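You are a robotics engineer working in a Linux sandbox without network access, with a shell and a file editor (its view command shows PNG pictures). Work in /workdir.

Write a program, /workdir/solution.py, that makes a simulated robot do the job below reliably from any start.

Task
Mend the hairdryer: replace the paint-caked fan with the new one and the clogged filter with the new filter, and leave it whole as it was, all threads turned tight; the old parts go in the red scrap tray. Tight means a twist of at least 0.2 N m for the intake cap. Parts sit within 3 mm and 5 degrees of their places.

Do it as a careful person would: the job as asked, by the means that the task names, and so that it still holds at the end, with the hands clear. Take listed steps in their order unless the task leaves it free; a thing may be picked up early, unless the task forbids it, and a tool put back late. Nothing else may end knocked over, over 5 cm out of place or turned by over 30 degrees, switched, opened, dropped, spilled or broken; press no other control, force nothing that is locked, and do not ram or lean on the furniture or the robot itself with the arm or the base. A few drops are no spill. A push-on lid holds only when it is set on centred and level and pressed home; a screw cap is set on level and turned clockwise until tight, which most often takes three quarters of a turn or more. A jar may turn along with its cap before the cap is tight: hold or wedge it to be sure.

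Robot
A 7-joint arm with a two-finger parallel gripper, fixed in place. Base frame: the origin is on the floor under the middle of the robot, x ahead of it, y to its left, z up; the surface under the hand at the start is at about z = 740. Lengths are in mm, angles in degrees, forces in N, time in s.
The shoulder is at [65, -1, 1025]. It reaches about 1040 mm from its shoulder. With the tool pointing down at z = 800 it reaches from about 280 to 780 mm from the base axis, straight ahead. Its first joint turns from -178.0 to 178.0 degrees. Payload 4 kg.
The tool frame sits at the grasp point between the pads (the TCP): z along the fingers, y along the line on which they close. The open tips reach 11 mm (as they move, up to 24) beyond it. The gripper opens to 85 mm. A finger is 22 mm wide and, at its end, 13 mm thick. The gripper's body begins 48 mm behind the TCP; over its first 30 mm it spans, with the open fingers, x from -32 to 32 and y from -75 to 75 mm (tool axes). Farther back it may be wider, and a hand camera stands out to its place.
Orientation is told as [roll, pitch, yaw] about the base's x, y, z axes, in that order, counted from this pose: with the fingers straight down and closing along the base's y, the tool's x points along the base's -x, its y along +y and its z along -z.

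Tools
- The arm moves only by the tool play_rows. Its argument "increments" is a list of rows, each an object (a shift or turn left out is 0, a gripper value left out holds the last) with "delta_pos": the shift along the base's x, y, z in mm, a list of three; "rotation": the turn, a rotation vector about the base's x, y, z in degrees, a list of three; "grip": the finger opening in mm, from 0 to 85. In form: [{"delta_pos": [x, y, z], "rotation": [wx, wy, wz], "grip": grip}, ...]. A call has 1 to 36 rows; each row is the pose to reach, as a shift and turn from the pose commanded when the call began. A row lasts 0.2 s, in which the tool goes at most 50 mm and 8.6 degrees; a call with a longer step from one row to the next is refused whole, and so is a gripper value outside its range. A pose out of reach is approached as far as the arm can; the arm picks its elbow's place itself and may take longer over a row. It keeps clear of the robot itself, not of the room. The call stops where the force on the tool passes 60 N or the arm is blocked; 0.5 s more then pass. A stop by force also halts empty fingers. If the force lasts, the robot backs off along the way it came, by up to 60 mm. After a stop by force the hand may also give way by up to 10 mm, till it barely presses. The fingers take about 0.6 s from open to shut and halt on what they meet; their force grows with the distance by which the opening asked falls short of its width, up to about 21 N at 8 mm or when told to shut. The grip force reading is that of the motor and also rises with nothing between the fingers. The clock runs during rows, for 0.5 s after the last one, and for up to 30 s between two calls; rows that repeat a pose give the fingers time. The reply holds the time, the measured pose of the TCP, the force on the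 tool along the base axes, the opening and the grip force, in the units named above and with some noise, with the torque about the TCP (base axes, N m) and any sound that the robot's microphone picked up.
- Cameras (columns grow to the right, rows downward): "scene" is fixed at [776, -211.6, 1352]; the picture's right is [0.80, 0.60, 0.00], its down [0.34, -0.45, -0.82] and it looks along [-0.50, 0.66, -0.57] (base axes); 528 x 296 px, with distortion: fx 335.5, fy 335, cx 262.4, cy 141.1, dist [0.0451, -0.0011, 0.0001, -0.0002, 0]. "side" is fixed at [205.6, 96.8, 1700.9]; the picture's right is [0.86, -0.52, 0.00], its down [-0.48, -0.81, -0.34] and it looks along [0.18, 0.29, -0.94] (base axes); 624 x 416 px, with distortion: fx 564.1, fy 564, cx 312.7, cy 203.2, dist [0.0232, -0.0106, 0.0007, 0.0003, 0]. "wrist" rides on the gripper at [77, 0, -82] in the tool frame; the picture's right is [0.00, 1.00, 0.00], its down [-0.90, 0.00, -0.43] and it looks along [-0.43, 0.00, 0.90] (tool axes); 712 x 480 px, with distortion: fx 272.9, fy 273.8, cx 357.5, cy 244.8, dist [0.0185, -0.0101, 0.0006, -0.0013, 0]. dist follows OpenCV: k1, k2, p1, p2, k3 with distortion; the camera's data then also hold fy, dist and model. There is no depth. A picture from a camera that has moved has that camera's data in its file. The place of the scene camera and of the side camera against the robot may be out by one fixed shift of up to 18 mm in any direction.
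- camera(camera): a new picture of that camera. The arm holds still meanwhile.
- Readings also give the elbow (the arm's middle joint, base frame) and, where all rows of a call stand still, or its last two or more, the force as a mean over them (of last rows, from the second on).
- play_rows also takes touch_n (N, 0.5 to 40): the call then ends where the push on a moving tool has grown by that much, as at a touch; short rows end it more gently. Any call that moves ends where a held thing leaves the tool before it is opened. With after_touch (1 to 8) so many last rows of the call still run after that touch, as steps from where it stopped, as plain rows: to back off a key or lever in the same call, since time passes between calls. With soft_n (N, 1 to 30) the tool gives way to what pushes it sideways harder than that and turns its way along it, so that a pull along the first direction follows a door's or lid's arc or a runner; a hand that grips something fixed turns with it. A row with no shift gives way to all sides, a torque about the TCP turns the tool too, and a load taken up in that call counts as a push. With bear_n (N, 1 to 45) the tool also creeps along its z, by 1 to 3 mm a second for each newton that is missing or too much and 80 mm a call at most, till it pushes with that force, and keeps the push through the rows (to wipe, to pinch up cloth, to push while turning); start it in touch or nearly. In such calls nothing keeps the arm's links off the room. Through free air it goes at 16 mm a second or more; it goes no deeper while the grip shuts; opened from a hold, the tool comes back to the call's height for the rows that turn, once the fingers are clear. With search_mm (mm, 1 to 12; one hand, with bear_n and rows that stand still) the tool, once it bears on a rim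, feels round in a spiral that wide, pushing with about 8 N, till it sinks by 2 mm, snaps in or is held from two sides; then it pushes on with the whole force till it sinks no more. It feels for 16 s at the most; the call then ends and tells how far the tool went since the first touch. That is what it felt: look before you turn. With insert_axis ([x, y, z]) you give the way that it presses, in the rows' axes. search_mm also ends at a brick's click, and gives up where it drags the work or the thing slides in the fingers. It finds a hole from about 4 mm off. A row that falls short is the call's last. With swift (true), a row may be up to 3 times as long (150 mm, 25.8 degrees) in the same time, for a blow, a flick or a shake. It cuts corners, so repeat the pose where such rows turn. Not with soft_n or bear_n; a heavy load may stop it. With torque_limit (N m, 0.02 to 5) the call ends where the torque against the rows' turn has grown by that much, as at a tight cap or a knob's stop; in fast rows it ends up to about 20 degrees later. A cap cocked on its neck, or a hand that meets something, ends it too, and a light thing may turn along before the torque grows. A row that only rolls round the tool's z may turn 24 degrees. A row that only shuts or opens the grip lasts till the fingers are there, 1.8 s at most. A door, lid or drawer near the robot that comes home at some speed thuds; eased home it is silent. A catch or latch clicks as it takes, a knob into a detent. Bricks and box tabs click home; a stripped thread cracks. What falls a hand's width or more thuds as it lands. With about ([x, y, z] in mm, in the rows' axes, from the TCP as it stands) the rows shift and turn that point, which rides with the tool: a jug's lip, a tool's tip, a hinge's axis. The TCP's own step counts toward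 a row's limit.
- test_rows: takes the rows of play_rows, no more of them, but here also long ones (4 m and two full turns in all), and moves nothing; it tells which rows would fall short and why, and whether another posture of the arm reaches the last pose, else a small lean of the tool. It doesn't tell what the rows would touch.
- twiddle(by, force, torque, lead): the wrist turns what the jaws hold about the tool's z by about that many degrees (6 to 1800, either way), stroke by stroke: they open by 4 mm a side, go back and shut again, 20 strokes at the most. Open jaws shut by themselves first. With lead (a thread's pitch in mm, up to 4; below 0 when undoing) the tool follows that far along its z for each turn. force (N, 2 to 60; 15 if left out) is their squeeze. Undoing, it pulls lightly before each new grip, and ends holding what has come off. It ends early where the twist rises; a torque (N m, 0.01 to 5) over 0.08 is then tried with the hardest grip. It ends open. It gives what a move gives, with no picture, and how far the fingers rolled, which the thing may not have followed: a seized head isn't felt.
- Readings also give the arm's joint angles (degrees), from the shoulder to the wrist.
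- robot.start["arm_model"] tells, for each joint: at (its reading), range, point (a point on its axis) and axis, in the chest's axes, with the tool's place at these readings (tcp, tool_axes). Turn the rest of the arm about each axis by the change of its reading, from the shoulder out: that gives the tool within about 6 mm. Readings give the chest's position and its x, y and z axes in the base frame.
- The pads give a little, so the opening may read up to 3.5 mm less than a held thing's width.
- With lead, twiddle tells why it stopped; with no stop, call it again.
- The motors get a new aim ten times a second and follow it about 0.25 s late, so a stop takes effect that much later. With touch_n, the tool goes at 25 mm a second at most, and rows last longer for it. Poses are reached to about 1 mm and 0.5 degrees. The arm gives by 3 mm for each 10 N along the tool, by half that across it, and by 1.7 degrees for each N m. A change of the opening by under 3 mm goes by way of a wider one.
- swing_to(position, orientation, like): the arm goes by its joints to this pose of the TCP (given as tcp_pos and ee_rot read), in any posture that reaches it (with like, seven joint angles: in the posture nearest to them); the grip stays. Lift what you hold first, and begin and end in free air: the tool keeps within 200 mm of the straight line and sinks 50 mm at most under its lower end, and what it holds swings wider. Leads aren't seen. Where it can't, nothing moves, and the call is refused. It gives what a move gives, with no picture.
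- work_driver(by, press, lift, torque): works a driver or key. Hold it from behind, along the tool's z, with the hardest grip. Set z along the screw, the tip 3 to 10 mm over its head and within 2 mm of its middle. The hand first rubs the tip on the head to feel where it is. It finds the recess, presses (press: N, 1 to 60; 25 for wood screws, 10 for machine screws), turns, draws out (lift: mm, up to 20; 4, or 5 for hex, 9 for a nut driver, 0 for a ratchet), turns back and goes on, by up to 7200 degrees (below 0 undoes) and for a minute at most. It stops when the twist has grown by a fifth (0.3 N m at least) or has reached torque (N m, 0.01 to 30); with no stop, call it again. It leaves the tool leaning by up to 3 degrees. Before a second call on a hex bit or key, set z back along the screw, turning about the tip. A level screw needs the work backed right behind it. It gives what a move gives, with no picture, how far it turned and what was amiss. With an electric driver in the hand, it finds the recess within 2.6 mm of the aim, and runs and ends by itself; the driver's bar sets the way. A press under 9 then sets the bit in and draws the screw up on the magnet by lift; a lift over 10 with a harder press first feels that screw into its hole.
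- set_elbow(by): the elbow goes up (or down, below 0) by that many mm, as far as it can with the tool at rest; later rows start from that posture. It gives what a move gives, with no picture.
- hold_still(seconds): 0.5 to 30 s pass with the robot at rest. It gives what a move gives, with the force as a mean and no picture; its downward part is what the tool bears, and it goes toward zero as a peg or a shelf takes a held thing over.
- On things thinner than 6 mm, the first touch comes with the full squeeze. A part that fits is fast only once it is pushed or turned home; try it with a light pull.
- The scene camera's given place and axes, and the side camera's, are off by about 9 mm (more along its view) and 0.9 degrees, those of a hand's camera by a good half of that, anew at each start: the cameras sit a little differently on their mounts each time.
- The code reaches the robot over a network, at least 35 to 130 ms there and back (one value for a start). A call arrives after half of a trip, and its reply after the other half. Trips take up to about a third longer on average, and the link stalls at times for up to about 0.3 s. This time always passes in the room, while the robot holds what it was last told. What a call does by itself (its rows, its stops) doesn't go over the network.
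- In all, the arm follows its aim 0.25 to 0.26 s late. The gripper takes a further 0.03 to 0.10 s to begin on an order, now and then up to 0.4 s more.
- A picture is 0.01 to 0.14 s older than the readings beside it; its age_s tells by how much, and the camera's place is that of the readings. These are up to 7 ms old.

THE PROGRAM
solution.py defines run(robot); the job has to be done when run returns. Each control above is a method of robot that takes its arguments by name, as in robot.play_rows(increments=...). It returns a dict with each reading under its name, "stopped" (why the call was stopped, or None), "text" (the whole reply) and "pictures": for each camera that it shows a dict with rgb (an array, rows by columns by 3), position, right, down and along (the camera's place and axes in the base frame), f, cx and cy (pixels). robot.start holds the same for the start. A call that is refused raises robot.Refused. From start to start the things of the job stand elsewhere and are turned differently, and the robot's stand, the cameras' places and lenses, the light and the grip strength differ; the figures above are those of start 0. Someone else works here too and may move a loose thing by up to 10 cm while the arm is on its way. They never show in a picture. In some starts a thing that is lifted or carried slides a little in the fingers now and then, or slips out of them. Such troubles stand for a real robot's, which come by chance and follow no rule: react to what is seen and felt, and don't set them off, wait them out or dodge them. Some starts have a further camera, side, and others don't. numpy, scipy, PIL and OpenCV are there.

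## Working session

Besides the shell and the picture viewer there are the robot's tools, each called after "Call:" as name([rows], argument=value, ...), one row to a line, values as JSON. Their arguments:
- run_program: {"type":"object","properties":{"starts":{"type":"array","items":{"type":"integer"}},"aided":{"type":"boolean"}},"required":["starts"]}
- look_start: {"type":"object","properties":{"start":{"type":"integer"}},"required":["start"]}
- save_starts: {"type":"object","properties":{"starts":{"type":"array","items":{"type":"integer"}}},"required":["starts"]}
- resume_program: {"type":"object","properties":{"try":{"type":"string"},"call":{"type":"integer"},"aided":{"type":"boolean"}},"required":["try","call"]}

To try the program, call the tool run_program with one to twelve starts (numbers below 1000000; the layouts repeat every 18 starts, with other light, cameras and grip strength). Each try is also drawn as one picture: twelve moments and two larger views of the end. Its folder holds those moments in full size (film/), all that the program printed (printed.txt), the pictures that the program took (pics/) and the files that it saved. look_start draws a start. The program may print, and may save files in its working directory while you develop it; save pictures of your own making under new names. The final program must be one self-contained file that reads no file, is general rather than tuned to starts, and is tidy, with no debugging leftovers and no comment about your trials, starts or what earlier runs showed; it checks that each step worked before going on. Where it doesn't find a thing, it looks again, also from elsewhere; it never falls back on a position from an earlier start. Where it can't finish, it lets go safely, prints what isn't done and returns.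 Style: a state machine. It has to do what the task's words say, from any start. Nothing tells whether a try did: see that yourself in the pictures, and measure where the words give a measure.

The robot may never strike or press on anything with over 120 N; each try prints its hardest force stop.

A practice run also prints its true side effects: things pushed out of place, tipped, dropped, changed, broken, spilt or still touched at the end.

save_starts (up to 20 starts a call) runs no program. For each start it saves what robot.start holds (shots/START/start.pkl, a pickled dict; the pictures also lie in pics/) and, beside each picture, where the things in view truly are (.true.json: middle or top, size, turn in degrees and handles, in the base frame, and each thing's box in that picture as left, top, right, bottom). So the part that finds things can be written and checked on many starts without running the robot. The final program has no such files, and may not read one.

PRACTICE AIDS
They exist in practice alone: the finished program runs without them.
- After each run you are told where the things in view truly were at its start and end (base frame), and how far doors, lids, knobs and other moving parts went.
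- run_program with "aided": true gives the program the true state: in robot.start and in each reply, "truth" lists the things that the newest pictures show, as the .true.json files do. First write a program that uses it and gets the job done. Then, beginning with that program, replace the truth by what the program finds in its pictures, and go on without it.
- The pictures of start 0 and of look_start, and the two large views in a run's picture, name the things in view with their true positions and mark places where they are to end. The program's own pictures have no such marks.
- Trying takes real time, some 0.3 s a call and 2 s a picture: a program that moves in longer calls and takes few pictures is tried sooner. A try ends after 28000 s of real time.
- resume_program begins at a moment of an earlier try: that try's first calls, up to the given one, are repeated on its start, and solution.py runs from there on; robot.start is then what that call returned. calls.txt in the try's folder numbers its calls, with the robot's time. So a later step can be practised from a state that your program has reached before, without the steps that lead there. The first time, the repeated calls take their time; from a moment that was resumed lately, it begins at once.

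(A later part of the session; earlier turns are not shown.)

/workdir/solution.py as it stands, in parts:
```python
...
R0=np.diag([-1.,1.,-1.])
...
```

View /workdir/pics/z.png

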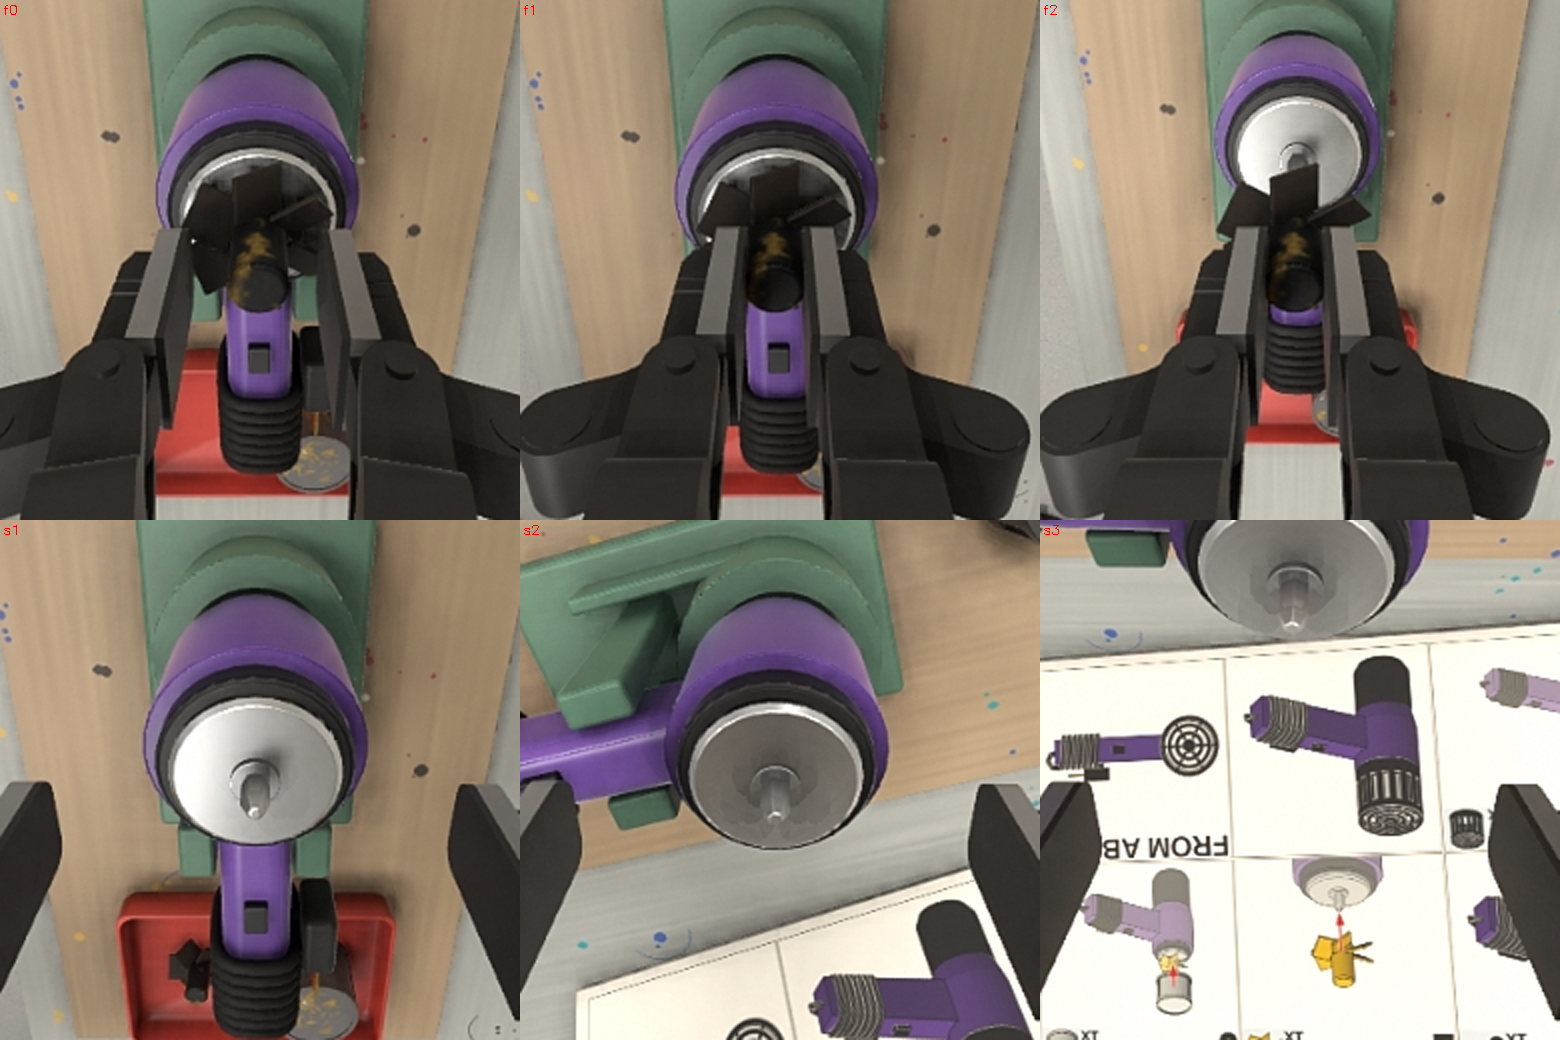

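```bash
cd /workdir/runs/007_start0; python3 -c "
import cv2,numpy as np
def c(f,x,y,s=25): return cv2.resize(cv2.imread(f)[y-s:y+s,x-s:x+s],(500,500),interpolation=cv2.INTER_LANCZOS4)
cv2.imwrite('/workdir/pics/z.png',np.vstack([np.hstack([c('s1.png',357,294),c('s2.png',357,296),c('s3.png',357,198)]),np.hstack([c('../003_start0/new_fan.png',357,250,40),c('../003_start0/leaf0.png',303,260,15),c('../003_start0/leaf0.png',532,316,15)])]))"
```

```text
(no output)
```

View /workdir/pics/z.png

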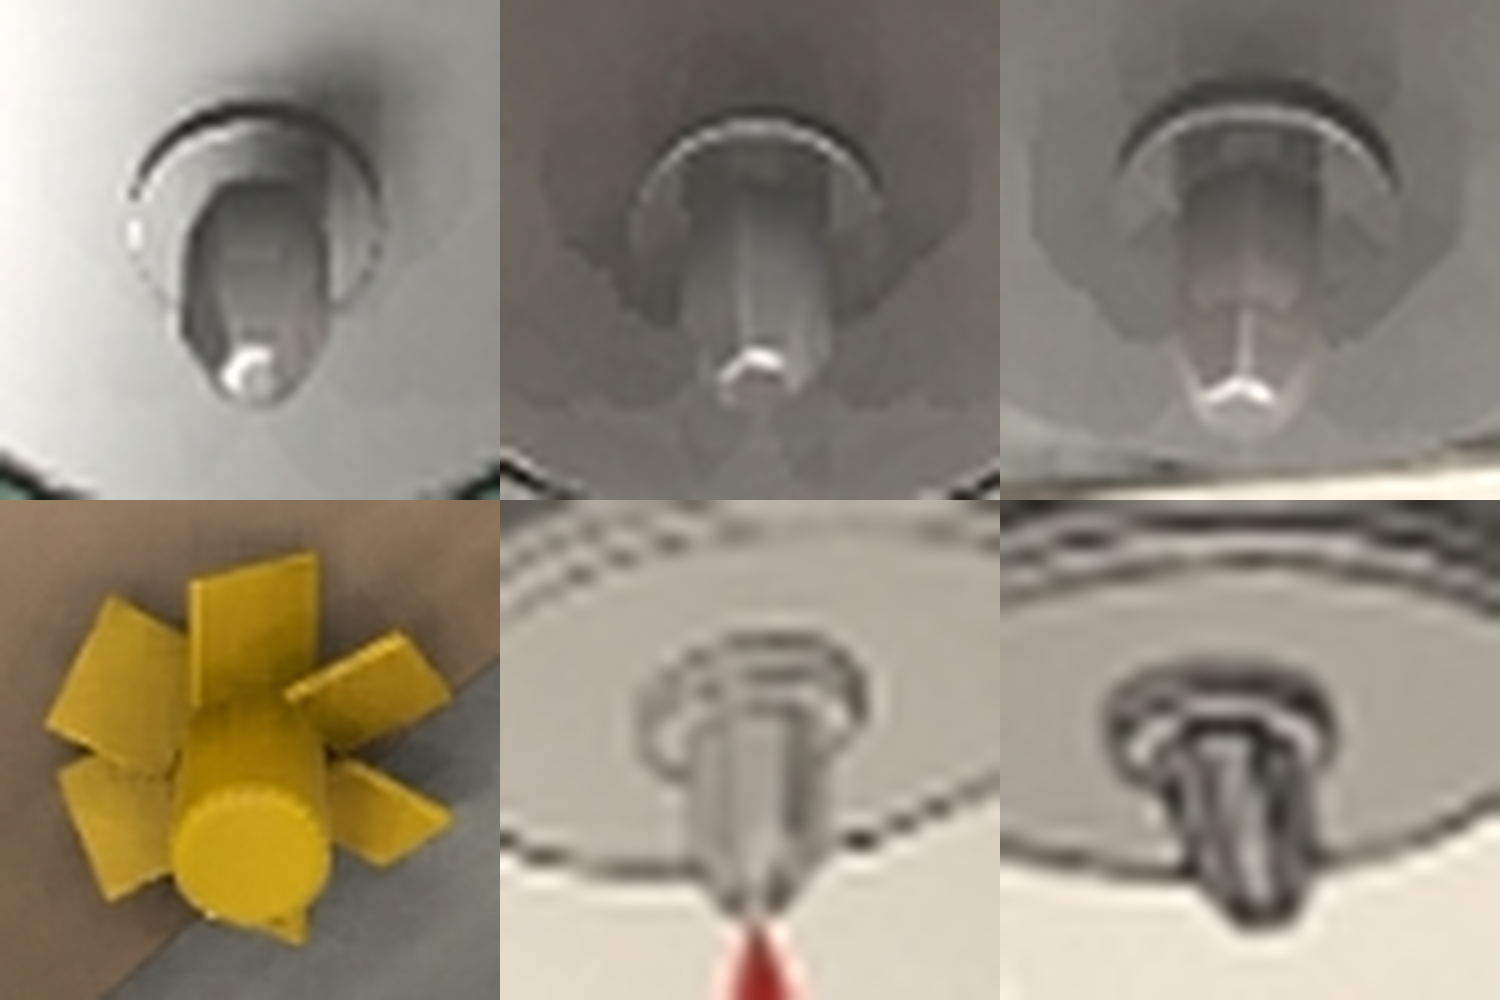

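```bash
cd /workdir; df -h . | tail -1; cat > dev/lib2.py <<'E'
import numpy as np, cv2, pickle, json
from scipy.spatial.transform import Rotation as Rot
UP=np.array([0,0,1.]); R0=np.diag([-1.,1.,-1.])
def rv(v): return Rot.from_rotvec(v,degrees=True).as_matrix()
def unit(v): return np.asarray(v,float)/np.linalg.norm(v)
def lean(up):
    c=np.cross(UP,up); s=np.linalg.norm(c)
    return np.eye(3) if s<1e-9 else Rot.from_rotvec(c/s*np.arctan2(s,up[2])).as_matrix()
def frame(up,yaw): return lean(up)@rv([0,0,yaw])@R0
def wrap(a,m=360): return (a+m/2)%m-m/2
class A:
    def __init__(s,robot):
        s.r=robot; s.truth={}; s.quiet=False; s.k=0; s.meta=[]
        s.take(robot.start,'start'); s.sync()
    def sync(s): s.cp,s.cup,s.cyaw=s.p.copy(),s.up.copy(),s.yaw
    def take(s,rep,tag=''):
        s.last=rep
        s.p=np.array(rep['tcp_pos'],float); s.R=Rot.from_euler('xyz',rep['ee_rot'],degrees=True).as_matrix()@R0
        s.up=-s.R[:,2]; M=lean(s.up).T@s.R@R0
        est=rep['joint angles'][6]-180+np.degrees(np.arctan2(s.p[1],s.p[0]-60))
        s.yaw=est+wrap(np.degrees(np.arctan2(M[1,0],M[0,0]))-est)
        s.w=rep['gripper_width']
        if not s.quiet or rep['stopped']:
            print(f"[{tag}] t={rep['clock']} p={rep['tcp_pos']} up={np.round(np.degrees(s.up[:2]),1)} yaw={s.yaw:.1f} F={rep.get('mean force',rep['force'])} T={rep['wrist_torque']} w={s.w} j7={rep['joint angles'][6]} {str(rep['stopped'] or '')[:70]}")
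        known=('clock','tcp_pos','ee_rot','force:','wrist_torque','gripper_width','finger_force','joint angles','elbow','chest','joints allow','taken','mean force','stopped')
        for l in rep['text'].split('\n'):
            if not l.startswith(known): print('     >',l)
        return rep
    def play(s,rows,tag='',**k): return s.take(s.r.play_rows(increments=rows,**k),tag)
    def go(s,p=None,up=None,yaw=None,grip=None,step=40,astep=8,tag='go',hold=0,**k):
        p=s.cp if p is None else np.array(p,float); up=s.cup if up is None else unit(up); yaw=s.cyaw if yaw is None else yaw
        while True:
            ang=abs(yaw-s.cyaw)+np.degrees(np.linalg.norm(up-s.cup))*1.1
            n=int(max(1,np.ceil(np.linalg.norm(p-s.cp)/step),np.ceil(ang/astep)))
            m=min(n,36-hold,max(1,int(170*n/max(ang,1))))
            Rc=frame(s.cup,s.cyaw); rows=[]
            for i in range(1,m+1):
                t=i/n; q=(s.cp+(p-s.cp)*t,unit(s.cup+(up-s.cup)*t),s.cyaw+(yaw-s.cyaw)*t)
                rows.append({'delta_pos':(q[0]-s.cp).tolist(),'rotation':Rot.from_matrix(frame(*q[1:])@Rc.T).as_rotvec(degrees=True).tolist()})
            rows+=[dict(rows[-1]) for _ in range(hold)]
            if grip is not None:
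                for r in rows: r['grip']=grip
            rep=s.play(rows,tag,**k)
            if rep['stopped']:
                d=q[0]-s.cp
                if 'touch_n' in k and np.linalg.norm(d)>1 and ang<1: s.cp=s.cp+unit(d)*((s.p-s.cp)@unit(d))
                else: s.sync()
                return rep
            s.cp,s.cup,s.cyaw=q
            if m==n:
                if not s.quiet: print('        err',np.round(s.p-s.cp,1),np.round(np.degrees(s.up-s.cup)[:2],1),round(s.yaw-s.cyaw,1))
                return rep
    def grip(s,g,n=1): return s.play([{'grip':g}]*n,'grip')
    def pic(s,name,cam='wrist',*names):
        rep=s.r.camera(camera=cam); P=rep['pictures'][cam]
        s.k+=1
        pickle.dump({'pic':{k:v for k,v in P.items() if k!='rgb'},'jpg':cv2.imencode('.png',P['rgb'][:,:,::-1])[1],'p':s.p,'R':s.R,'truth':rep.get('truth'),'w':s.w,'rep':{k:v for k,v in rep.items() if k not in('pictures','truth')}},open(f'{s.k:02d}_{name}.pkl','wb'))
        for t in rep.get('truth',[]):
            s.truth[t['name']]=t
            if any(n in t['name'] for n in names) and 'leaflet' not in t['name']: print('      TRUE',t['name'],t.get('centre'),t['yaw'],t.get('tilt'),t.get('foot_top_z'))
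        return P
    def tr(s,*names): s.pic('tr','wrist',*names)
    def T(s,n): 
        t=s.truth[n]; return np.array(t.get('centre',t.get('top')),float)
E
cat > dev/e6.py <<'E'
def run(robot):
    a=A(robot)
    fan=np.array([379.6,346.0,903.7])
    u=np.array([1,1,0])/2**.5; v=np.array([1,-1,0])/2**.5
    ax=rv(u*2)@UP
    n=np.array([325,561,759.])
    a.go([n[0],n[1],960],UP,-1,grip=40); a.go([n[0],n[1],800]); a.go(n+UP*25,step=8); a.grip(0)
    a.go([n[0],n[1],960]); a.tr('new fan')
    for dy,off in [(0,[0,0,0]),(10,[0,0,0]),(28,[0,0,0]),(0,u*1.5),(0,v*1.5),(0,-v*2.5),(0,u*2.5)]:
        print('=== test',dy,off)
        a.quiet=True
        a.go(fan+ax*50+off,ax,-45+dy); a.go(fan+ax*42+off,step=4)
        a.quiet=False
        a.go(fan+ax*20+off,step=1.5,touch_n=3,hold=0)
        a.tr('new fan','dryer')
        a.quiet=True
        a.go(fan+ax*50+off,step=4)
E
cat dev/lib2.py dev/e6.py > solution.py
```

```text
/dev/vda        252G  1.5G   80G   2% /
```

Call:
resume_program(try="runs/007_start0", call=130, aided=true)

```text
start 0: the program ran to its end; ended at 247 s after 41 calls; force stops 0; side effects: td fan is still touched; picture: runs/008_start0/film.png
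truly, at the start (base frame, mm): new fan middle [325.0, 561.0, 759.0], turned -1.0 degrees; new filter middle [195.0, 518.0, 762.0], turned -135.0 degrees; intake cap middle [379.0, 346.0, 901.0], turned -45.0 degrees; clogged filter middle [379.0, 346.0, 903.0], turned -45.0 degrees; red scrap tray top [536.0, 189.0, 750.0], turned -45.0 degrees; travel hairdryer middle [415.0, 310.0, 833.0], turned -45.0 degrees; iron holder middle [398.0, 327.0, 803.0], turned -45.0 degrees; repair board middle [402.0, 324.0, 743.0], turned -45.0 degrees
truly, at the end (base frame, mm): new fan middle [382.0, 347.0, 928.0], turned -45.0 degrees; new filter middle [195.0, 518.0, 762.0], turned -135.0 degrees; intake cap middle [267.0, 417.0, 770.0], turned -180.0 degrees; paint-caked fan middle [511.0, 166.0, 763.0], turned 46.0 degrees; clogged filter middle [561.0, 213.0, 768.0], turned 47.0 degrees; red scrap tray top [536.0, 190.0, 750.0], turned -45.0 degrees; travel hairdryer middle [415.0, 310.0, 833.0], turned -46.0 degrees; iron holder middle [398.0, 328.0, 803.0], turned -45.0 degrees; repair board middle [402.0, 324.0, 743.0], turned -45.0 degrees; scrap tray middle [536.0, 190.0, 757.0], turned -45.0 degrees; hairdryer leaflet middle [566.0, 572.0, 873.0], turned -38.0 degrees
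0.5, 346.0, 929.5] up=[ 1.4 -1.6] yaw=-45.2 F=[-0.2, -0.2, 0.9] T=[0.01, 0.02, -0.02] w=14.1 j7=67.2 stopped in row 14: the force on the tool changed by as much as was ask
      TRUE new fan [379.0, 347.0, 904.0] -45.0 2 [890.0, 917.0]
      TRUE travel hairdryer [415.0, 311.0, 833.0] -45.0 2 [764.0, 903.0]
=== test 10 [0, 0, 0]
[go] t=209.4 p=[380.8, 346.2, 929.5] up=[ 1.5 -1.5] yaw=-35.1 F=[0.1, -0.3, 0.1] T=[-0.03, 0.01, -0.01] w=14.1 j7=75.9 stopped in row 13: the force on the tool changed by as much as was ask
      TRUE new fan [380.0, 347.0, 904.0] -35.0 2 [890.0, 917.0]
      TRUE travel hairdryer [415.0, 311.0, 833.0] -45.0 2 [764.0, 903.0]
=== test 28 [0, 0, 0]
[go] t=216.1 p=[380.4, 344.8, 937.9] up=[ 1.7 -1.4] yaw=-17.1 F=[-0.1, 0.0, 0.4] T=[0.02, -0.01, 0.01] w=14.1 j7=91.8 stopped in row 7: the force on the tool changed by as much as was aske
      TRUE new fan [379.0, 346.0, 912.0] -17.0 2 [898.0, 926.0]
      TRUE travel hairdryer [415.0, 310.0, 833.0] -45.0 2 [764.0, 903.0]
=== test 0 [1.06066017 1.06066017 0.        ]
[go] t=223.9 p=[381.2, 345.9, 929.6] up=[ 1.5 -1.6] yaw=-44.9 F=[-0.1, -1.0, 0.2] T=[-0.02, 0.02, 0.02] w=14.1 j7=68.0 stopped in row 14: the force on the tool changed by as much as was ask
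      TRUE new fan [380.0, 347.0, 904.0] -45.0 2 [890.0, 917.0]
      TRUE travel hairdryer [415.0, 311.0, 833.0] -45.0 2 [764.0, 903.0]
=== test 0 [ 1.06066017 -1.06066017  0.        ]
[go] t=231.3 p=[380.6, 344.5, 931.2] up=[ 1.5 -1.7] yaw=-45.3 F=[-1.2, 2.1, 0.0] T=[0.03, 0.06, 0.02] w=14.1 j7=67.9 stopped in row 12: the force on the tool changed by as much as was ask
      TRUE new fan [380.0, 346.0, 906.0] -45.0 2 [892.0, 919.0]
      TRUE travel hairdryer [415.0, 310.0, 833.0] -45.0 2 [764.0, 903.0]
=== test 0 [-1.76776695  1.76776695 -0.        ]
[go] t=236.9 p=[378.8, 347.3, 940.7] up=[ 1.5 -1.6] yaw=-45.3 F=[-0.2, 0.1, 0.5] T=[-0.01, 0.0, -0.01] w=14.1 j7=67.9 stopped in row 6: the force on the tool changed by as much as was aske
      TRUE new fan [378.0, 348.0, 915.0] -45.0 2 [901.0, 928.0]
      TRUE travel hairdryer [415.0, 310.0, 833.0] -45.0 2 [764.0, 903.0]
=== test 0 [1.76776695 1.76776695 0.        ]
[go] t=244.5 p=[381.3, 346.7, 929.6] up=[ 1.5 -1.6] yaw=-45.3 F=[0.0, -0.5, 0.5] T=[-0.01, 0.01, 0.02] w=14.1 j7=67.7 stopped in row 13: the force on the tool changed by as much as was ask
      TRUE new fan [380.0, 348.0, 904.0] -45.0 2 [890.0, 917.0]
      TRUE travel hairdryer [415.0, 311.0, 833.0] -46.0 2 [764.0, 903.0]
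```

```bash
cd /workdir/runs/008_start0; cut -c1-190 printed.txt
```

```text
[start] t=186.7 p=[381.2, 345.1, 969.4] up=[ 1.3 -1.1] yaw=-44.7 F=[-0.5, 0.6, 0.9] T=[-0.02, -0.05, -0.01] w=85.2 j7=69.4 
[go] t=188.6 p=[324.4, 560.6, 960.3] up=[ 0.2 -0.1] yaw=-1.1 F=[0.6, 0.1, -0.5] T=[0.03, 0.01, 0.01] w=40.4 j7=96.8 
        err [-0.6 -0.4  0.3] [ 0.2 -0.1] -0.1
[go] t=190.0 p=[325.3, 559.5, 800.9] up=[ 0.2 -0.2] yaw=-1.2 F=[0.7, 0.0, 0.6] T=[0.0, 0.01, -0.05] w=40.4 j7=90.8 
        err [ 0.3 -1.5  0.9] [ 0.2 -0.2] -0.2
[go] t=191.0 p=[325.0, 559.2, 785.3] up=[ 0.2 -0.2] yaw=-1.2 F=[0.7, 0.1, 0.2] T=[0.01, 0.0, 0.03] w=40.4 j7=90.3 
        err [ 0.  -1.8  1.3] [ 0.2 -0.2] -0.2
[grip] t=192.2 p=[324.9, 559.1, 785.2] up=[ 0.2 -0.2] yaw=-1.2 F=[0.01, 0.0, -0.05] T=[0.02, 0.01, 0.01] w=14.1 j7=90.3 
[go] t=194.0 p=[325.7, 560.4, 961.1] up=[ 0.2 -0.2] yaw=-1.1 F=[-0.9, 0.9, 0.7] T=[-0.01, 0.0, -0.03] w=14.1 j7=97.0 
        err [ 0.7 -0.6  1.1] [ 0.2 -0.2] -0.1
      TRUE new fan [325.0, 560.0, 935.0] -1.0 0 [922.0, 948.0]
=== test 0 [0, 0, 0]
[go] t=201.4 p=[380.5, 346.0, 929.5] up=[ 1.4 -1.6] yaw=-45.2 F=[-0.2, -0.2, 0.9] T=[0.01, 0.02, -0.02] w=14.1 j7=67.2 stopped in row 14: the force on the tool changed by as much as was ask
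      TRUE new fan [379.0, 347.0, 904.0] -45.0 2 [890.0, 917.0]
      TRUE travel hairdryer [415.0, 311.0, 833.0] -45.0 2 [764.0, 903.0]
=== test 10 [0, 0, 0]
[go] t=209.4 p=[380.8, 346.2, 929.5] up=[ 1.5 -1.5] yaw=-35.1 F=[0.1, -0.3, 0.1] T=[-0.03, 0.01, -0.01] w=14.1 j7=75.9 stopped in row 13: the force on the tool changed by as much as was ask
      TRUE new fan [380.0, 347.0, 904.0] -35.0 2 [890.0, 917.0]
      TRUE travel hairdryer [415.0, 311.0, 833.0] -45.0 2 [764.0, 903.0]
=== test 28 [0, 0, 0]
[go] t=216.1 p=[380.4, 344.8, 937.9] up=[ 1.7 -1.4] yaw=-17.1 F=[-0.1, 0.0, 0.4] T=[0.02, -0.01, 0.01] w=14.1 j7=91.8 stopped in row 7: the force on the tool changed by as much as was aske
      TRUE new fan [379.0, 346.0, 912.0] -17.0 2 [898.0, 926.0]
      TRUE travel hairdryer [415.0, 310.0, 833.0] -45.0 2 [764.0, 903.0]
=== test 0 [1.06066017 1.06066017 0.        ]
[go] t=223.9 p=[381.2, 345.9, 929.6] up=[ 1.5 -1.6] yaw=-44.9 F=[-0.1, -1.0, 0.2] T=[-0.02, 0.02, 0.02] w=14.1 j7=68.0 stopped in row 14: the force on the tool changed by as much as was ask
      TRUE new fan [380.0, 347.0, 904.0] -45.0 2 [890.0, 917.0]
      TRUE travel hairdryer [415.0, 311.0, 833.0] -45.0 2 [764.0, 903.0]
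=== test 0 [ 1.06066017 -1.06066017  0.        ]
[go] t=231.3 p=[380.6, 344.5, 931.2] up=[ 1.5 -1.7] yaw=-45.3 F=[-1.2, 2.1, 0.0] T=[0.03, 0.06, 0.02] w=14.1 j7=67.9 stopped in row 12: the force on the tool changed by as much as was ask
      TRUE new fan [380.0, 346.0, 906.0] -45.0 2 [892.0, 919.0]
      TRUE travel hairdryer [415.0, 310.0, 833.0] -45.0 2 [764.0, 903.0]
=== test 0 [-1.76776695  1.76776695 -0.        ]
[go] t=236.9 p=[378.8, 347.3, 940.7] up=[ 1.5 -1.6] yaw=-45.3 F=[-0.2, 0.1, 0.5] T=[-0.01, 0.0, -0.01] w=14.1 j7=67.9 stopped in row 6: the force on the tool changed by as much as was aske
      TRUE new fan [378.0, 348.0, 915.0] -45.0 2 [901.0, 928.0]
      TRUE travel hairdryer [415.0, 310.0, 833.0] -45.0 2 [764.0, 903.0]
=== test 0 [1.76776695 1.76776695 0.        ]
[go] t=244.5 p=[381.3, 346.7, 929.6] up=[ 1.5 -1.6] yaw=-45.3 F=[0.0, -0.5, 0.5] T=[-0.01, 0.01, 0.02] w=14.1 j7=67.7 stopped in row 13: the force on the tool changed by as much as was ask
      TRUE new fan [380.0, 348.0, 904.0] -45.0 2 [890.0, 917.0]
      TRUE travel hairdryer [415.0, 311.0, 833.0] -46.0 2 [764.0, 903.0]
```

```bash
cd /workdir; cat > dev/e7.py <<'E'
def run(robot):
    a=A(robot); a.quiet=True
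    fan=np.array([379.6,346.0,903.7])
    u=np.array([1,1,0])/2**.5; v=np.array([1,-1,0])/2**.5
    ax=rv(u*2)@UP
    a.go(fan+ax*42,ax,-45,step=4); a.go(fan+ax*20,step=1.5,touch_n=3); a.grip(40); a.go(fan+ax*60,grip=70); a.pic('fanon','wrist','new fan')
    n=np.array([195,518,762.]); up=rv(-u*10)@UP
    a.go([n[0],n[1],960],UP,-45); a.go(n+up*55,up); a.pic('nf0'); a.go(n+up*8,step=8); a.grip(0)
    a.go([n[0],n[1],965],UP); a.pic('nfheld','wrist','new filter')
    fil=np.array([379.5,345.7,903])
    for off in [u*0,u*2,v*2,-v*2,-v*3.5,u*0]:
        print('=== test',off)
        a.go(fil+ax*52+off,ax,-45); a.go(fil+ax*46+off,step=4)
        a.go(fil+ax*0+off,step=2,touch_n=3)
        a.tr('new f','dryer')
        if off.any() or a.k<6: a.go(fil+ax*52+off,step=6)
    a.grip(70); a.go(fil+ax*60,grip=85); a.pic('filteron','wrist','new f')
    n=np.array([267,417,770.5])
    a.go([n[0],n[1],965],UP,0); a.go(n+UP*60); a.pic('cap0'); a.go(n+UP*5,step=8); a.grip(0)
    a.go([n[0],n[1],965],UP); a.pic('capheld','wrist','cap')
    cap=np.array([379.4,345.7,901])
    a.quiet=False
    a.go(cap+ax*60,ax,-45); a.go(cap+ax*55,step=4); a.pic('capover')
    a.go(cap+ax*0,step=2,touch_n=4); a.tr('cap','new f')
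    for i in range(2):
        a.take(robot.twiddle(by=900,lead=3,torque=.35,force=20),'twiddle'); a.sync(); a.tr('cap','new f','dryer','holder')
E
cat dev/lib2.py dev/e7.py > solution.py
```

```text
(no output)
```

Call:
resume_program(try="runs/008_start0", call=171, aided=true)

```text
start 0: the program ran to its end; ended at 388 s after 60 calls; force stops 0; side effects: none; picture: runs/009_start0/film.png
truly, at the start (base frame, mm): new fan middle [325.0, 561.0, 759.0], turned -1.0 degrees; new filter middle [195.0, 518.0, 762.0], turned -135.0 degrees; intake cap middle [379.0, 346.0, 901.0], turned -45.0 degrees; clogged filter middle [379.0, 346.0, 903.0], turned -45.0 degrees; red scrap tray top [536.0, 189.0, 750.0], turned -45.0 degrees; travel hairdryer middle [415.0, 310.0, 833.0], turned -45.0 degrees; iron holder middle [398.0, 327.0, 803.0], turned -45.0 degrees; repair board middle [402.0, 324.0, 743.0], turned -45.0 degrees
truly, at the end (base frame, mm): new fan middle [380.0, 346.0, 904.0], turned -45.0 degrees; new filter middle [380.0, 346.0, 903.0], turned -133.0 degrees; intake cap middle [380.0, 346.0, 901.0], turned -45.0 degrees; paint-caked fan middle [511.0, 165.0, 763.0], turned 46.0 degrees; clogged filter middle [561.0, 213.0, 768.0], turned 47.0 degrees; red scrap tray top [536.0, 190.0, 750.0], turned -45.0 degrees; travel hairdryer middle [416.0, 310.0, 833.0], turned -45.0 degrees; iron holder middle [398.0, 327.0, 803.0], turned -45.0 degrees; repair board middle [402.0, 324.0, 743.0], turned -45.0 degrees; scrap tray middle [536.0, 190.0, 757.0], turned -45.0 degrees; hairdryer leaflet middle [566.0, 572.0, 873.0], turned -38.0 degrees
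0, 310.0, 833.0] -45.0 2 [764.0, 903.0]
=== test [0. 0. 0.]
[go] t=311.2 p=[379.7, 345.3, 913.1] up=[ 1.2 -1.3] yaw=-45.1 F=[-0.8, 0.5, -0.7] T=[-0.02, 0.02, 0.0] w=48.4 j7=67.4 stopped in row 21: the force on the tool changed by as much as was ask
      TRUE new fan [379.0, 346.0, 904.0] -46.0 2 [890.0, 917.0]
      TRUE new filter [380.0, 345.0, 907.0] -135.0 1 [887.0, 926.0]
      TRUE travel hairdryer [415.0, 310.0, 833.0] -45.0 2 [764.0, 903.0]
      TRUE new fan [379.0, 346.0, 904.0] -46.0 2 [890.0, 917.0]
      TRUE new filter [379.0, 346.0, 903.0] -134.0 2 [884.0, 923.0]
      TRUE intake cap [263.0, 419.0, 962.0] -180.0 0 [937.0, 986.0]
[go] t=324.8 p=[380.8, 344.2, 960.3] up=[ 1.1 -1.4] yaw=-44.9 F=[0.6, 0.4, -0.2] T=[0.01, 0.03, 0.0] w=58.0 j7=70.4 
        err [-0.1 -0.  -0.7] [-0.3  0. ] 0.1
[go] t=325.8 p=[380.2, 344.1, 955.4] up=[ 1.1 -1.4] yaw=-44.8 F=[0.0, 0.7, 0.2] T=[0.02, -0.01, 0.0] w=58.0 j7=70.3 
        err [-0.6 -0.2 -0.6] [-0.3  0. ] 0.2
[go] t=331.6 p=[379.6, 345.6, 910.7] up=[ 1.1 -1.5] yaw=-44.8 F=[0.7, -0.4, 0.5] T=[0.05, -0.07, 0.02] w=58.0 j7=68.1 stopped in row 25: the force on the tool changed by as much as was ask
      TRUE new fan [379.0, 346.0, 904.0] -46.0 2 [890.0, 917.0]
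      TRUE new filter [379.0, 346.0, 903.0] -134.0 2 [884.0, 922.0]
      TRUE intake cap [379.0, 346.0, 905.0] 135.0 2 [880.0, 931.0]
[twiddle] t=376.2 p=[379.2, 346.2, 906.9] up=[ 1.6 -1. ] yaw=-170.8 F=[-0.29, 0.1, 0.04] T=[-0.01, -0.02, -0.01] w=72.5 j7=-29.8 the twist at the wrist rose to the torque asked for
     > fingers rolled: 519.0
     > strokes: 5
      TRUE new fan [380.0, 346.0, 904.0] -45.0 2 [890.0, 917.0]
      TRUE new filter [380.0, 346.0, 903.0] -133.0 2 [884.0, 923.0]
      TRUE intake cap [380.0, 346.0, 901.0] -44.0 2 [876.0, 927.0]
      TRUE travel hairdryer [416.0, 310.0, 833.0] -45.0 2 [764.0, 903.0]
      TRUE iron holder [398.0, 327.0, 803.0] -45.0 0 [746.0, 860.0]
[twiddle] t=387.7 p=[379.1, 346.1, 907.0] up=[ 1.6 -1.2] yaw=-176.2 F=[-0.32, -0.19, 0.08] T=[0.02, 0.03, -0.01] w=72.1 j7=-34.5 the twist at the wrist rose to the torque asked for
     > fingers rolled: 2.0
     > strokes: 2
      TRUE new fan [380.0, 346.0, 904.0] -45.0 2 [890.0, 917.0]
      TRUE new filter [380.0, 346.0, 903.0] -133.0 2 [884.0, 923.0]
      TRUE intake cap [380.0, 346.0, 901.0] -45.0 2 [875.0, 927.0]
      TRUE travel hairdryer [416.0, 310.0, 833.0] -45.0 2 [764.0, 903.0]
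      TRUE iron holder [398.0, 327.0, 803.0] -45.0 0 [746.0, 860.0]
```

```bash
cd /workdir/runs/009_start0; cut -c1-170 printed.txt | head -42
```

```text
[start] t=243.8 p=[382.9, 345.9, 963.0] up=[ 1.6 -1.8] yaw=-45.2 F=[-0.4, 0.6, 0.8] T=[-0.02, -0.04, -0.01] w=13.9 j7=69.6 
[go] t=248.6 p=[380.2, 345.4, 929.7] up=[ 1.3 -1.3] yaw=-45.2 F=[0.9, -0.5, 0.5] T=[0.01, 0.01, -0.05] w=13.9 j7=67.6 stopped in row 13: the force on the tool changed by 
      TRUE new fan [379.0, 346.0, 904.0] -45.0 2 [890.0, 917.0]
      TRUE new filter [196.0, 520.0, 957.0] -135.0 1 [937.0, 976.0]
=== test [0. 0. 0.]
[go] t=269.7 p=[380.1, 346.3, 912.4] up=[ 1.3 -1.4] yaw=-45.1 F=[-1.7, 2.3, 0.5] T=[0.07, 0.03, -0.03] w=48.4 j7=67.0 stopped in row 20: the force on the tool changed by 
      TRUE new fan [380.0, 346.0, 904.0] -46.0 2 [890.0, 917.0]
      TRUE new filter [381.0, 346.0, 906.0] -135.0 2 [887.0, 926.0]
      TRUE travel hairdryer [415.0, 310.0, 833.0] -46.0 2 [764.0, 903.0]
=== test [1.41421356 1.41421356 0.        ]
[go] t=278.6 p=[380.8, 347.5, 912.6] up=[ 1.3 -1.3] yaw=-45.1 F=[-1.6, 0.9, 1.0] T=[-0.02, 0.02, 0.0] w=48.4 j7=67.1 stopped in row 21: the force on the tool changed by a
      TRUE new fan [380.0, 347.0, 904.0] -46.0 2 [890.0, 917.0]
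      TRUE new filter [381.0, 347.0, 906.0] -135.0 2 [887.0, 926.0]
      TRUE travel hairdryer [415.0, 310.0, 833.0] -46.0 2 [764.0, 903.0]
=== test [ 1.41421356 -1.41421356  0.        ]
[go] t=286.3 p=[381.2, 344.3, 924.1] up=[ 1.2 -1.3] yaw=-45.1 F=[0.0, -1.2, 1.2] T=[0.02, 0.02, 0.01] w=48.4 j7=67.9 stopped in row 15: the force on the tool changed by a
      TRUE new fan [380.0, 348.0, 904.0] -46.0 7 [888.0, 920.0]
      TRUE new filter [382.0, 344.0, 918.0] -135.0 2 [898.0, 937.0]
      TRUE travel hairdryer [415.0, 310.0, 833.0] -46.0 2 [764.0, 903.0]
=== test [-1.41421356  1.41421356 -0.        ]
[go] t=295.1 p=[378.2, 347.3, 909.7] up=[ 1.2 -1.3] yaw=-45.1 F=[0.7, -0.8, 0.3] T=[0.02, 0.0, -0.01] w=48.4 j7=66.8 stopped in row 22: the force on the tool changed by a
      TRUE new fan [379.0, 346.0, 904.0] -46.0 2 [890.0, 917.0]
      TRUE new filter [379.0, 347.0, 903.0] -135.0 1 [884.0, 923.0]
      TRUE travel hairdryer [415.0, 310.0, 833.0] -46.0 2 [764.0, 902.0]
=== test [-2.47487373  2.47487373 -0.        ]
[go] t=302.8 p=[377.6, 347.4, 923.4] up=[ 1.1 -1.3] yaw=-45.2 F=[-0.6, 0.1, 0.6] T=[-0.05, -0.02, 0.01] w=48.4 j7=67.4 stopped in row 15: the force on the tool changed by
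      TRUE new fan [380.0, 345.0, 904.0] -45.0 11 [888.0, 921.0]
      TRUE new filter [378.0, 347.0, 917.0] -135.0 1 [898.0, 936.0]
      TRUE travel hairdryer [415.0, 310.0, 833.0] -45.0 2 [764.0, 903.0]
=== test [0. 0. 0.]
[go] t=311.2 p=[379.7, 345.3, 913.1] up=[ 1.2 -1.3] yaw=-45.1 F=[-0.8, 0.5, -0.7] T=[-0.02, 0.02, 0.0] w=48.4 j7=67.4 stopped in row 21: the force on the tool changed by 
      TRUE new fan [379.0, 346.0, 904.0] -46.0 2 [890.0, 917.0]
      TRUE new filter [380.0, 345.0, 907.0] -135.0 1 [887.0, 926.0]
      TRUE travel hairdryer [415.0, 310.0, 833.0] -45.0 2 [764.0, 903.0]
      TRUE new fan [379.0, 346.0, 904.0] -46.0 2 [890.0, 917.0]
      TRUE new filter [379.0, 346.0, 903.0] -134.0 2 [884.0, 923.0]
      TRUE intake cap [263.0, 419.0, 962.0] -180.0 0 [937.0, 986.0]
[go] t=324.8 p=[380.8, 344.2, 960.3] up=[ 1.1 -1.4] yaw=-44.9 F=[0.6, 0.4, -0.2] T=[0.01, 0.03, 0.0] w=58.0 j7=70.4 
        err [-0.1 -0.  -0.7] [-0.3  0. ] 0.1
[go] t=325.8 p=[380.2, 344.1, 955.4] up=[ 1.1 -1.4] yaw=-44.8 F=[0.0, 0.7, 0.2] T=[0.02, -0.01, 0.0] w=58.0 j7=70.3 
        err [-0.6 -0.2 -0.6] [-0.3  0. ] 0.2
[go] t=331.6 p=[379.6, 345.6, 910.7] up=[ 1.1 -1.5] yaw=-44.8 F=[0.7, -0.4, 0.5] T=[0.05, -0.07, 0.02] w=58.0 j7=68.1 stopped in row 25: the force on the tool changed by 
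```

```bash
cd /workdir/runs/009_start0; ls film; python3 -c "
import cv2;print(cv2.imread('film.png').shape, cv2.imread('film/'+sorted(__import__('os').listdir('film'))[2]).shape)"; cd /workdir;  python3 -c "
import cv2,numpy as np,pickle
def c(s,cam,x0,y0,n=170):
    im=pickle.load(open(f'shots/{s}/start.pkl','rb'))['pictures'][cam]['rgb'][:,:,::-1]; h,w=im.shape[:2]
    im=cv2.resize(im,(528,int(h*528/w)),interpolation=cv2.INTER_AREA) if w>528 else im
    sy=im.shape[0]/340; sx=im.shape[1]/528
    return cv2.resize(im[int(y0*sy):int(y0*sy)+n,int(x0*sx):int(x0*sx)+n],(500,500),interpolation=cv2.INTER_CUBIC)
cv2.imwrite('pics/z.png',np.hstack([c(1,'scene',330,0),c(7,'scene',210,0,140),c(8,'scene',130,0,140)]))"
```

```text
00_184s.png
01_194s.png
02_205s.png
03_217s.png
04_229s.png
05_242s.png
06_270s.png
07_286s.png
08_303s.png
09_319s.png
10_376s.png
11_388s.png
(1000, 1280, 3) (400, 640, 3)
```

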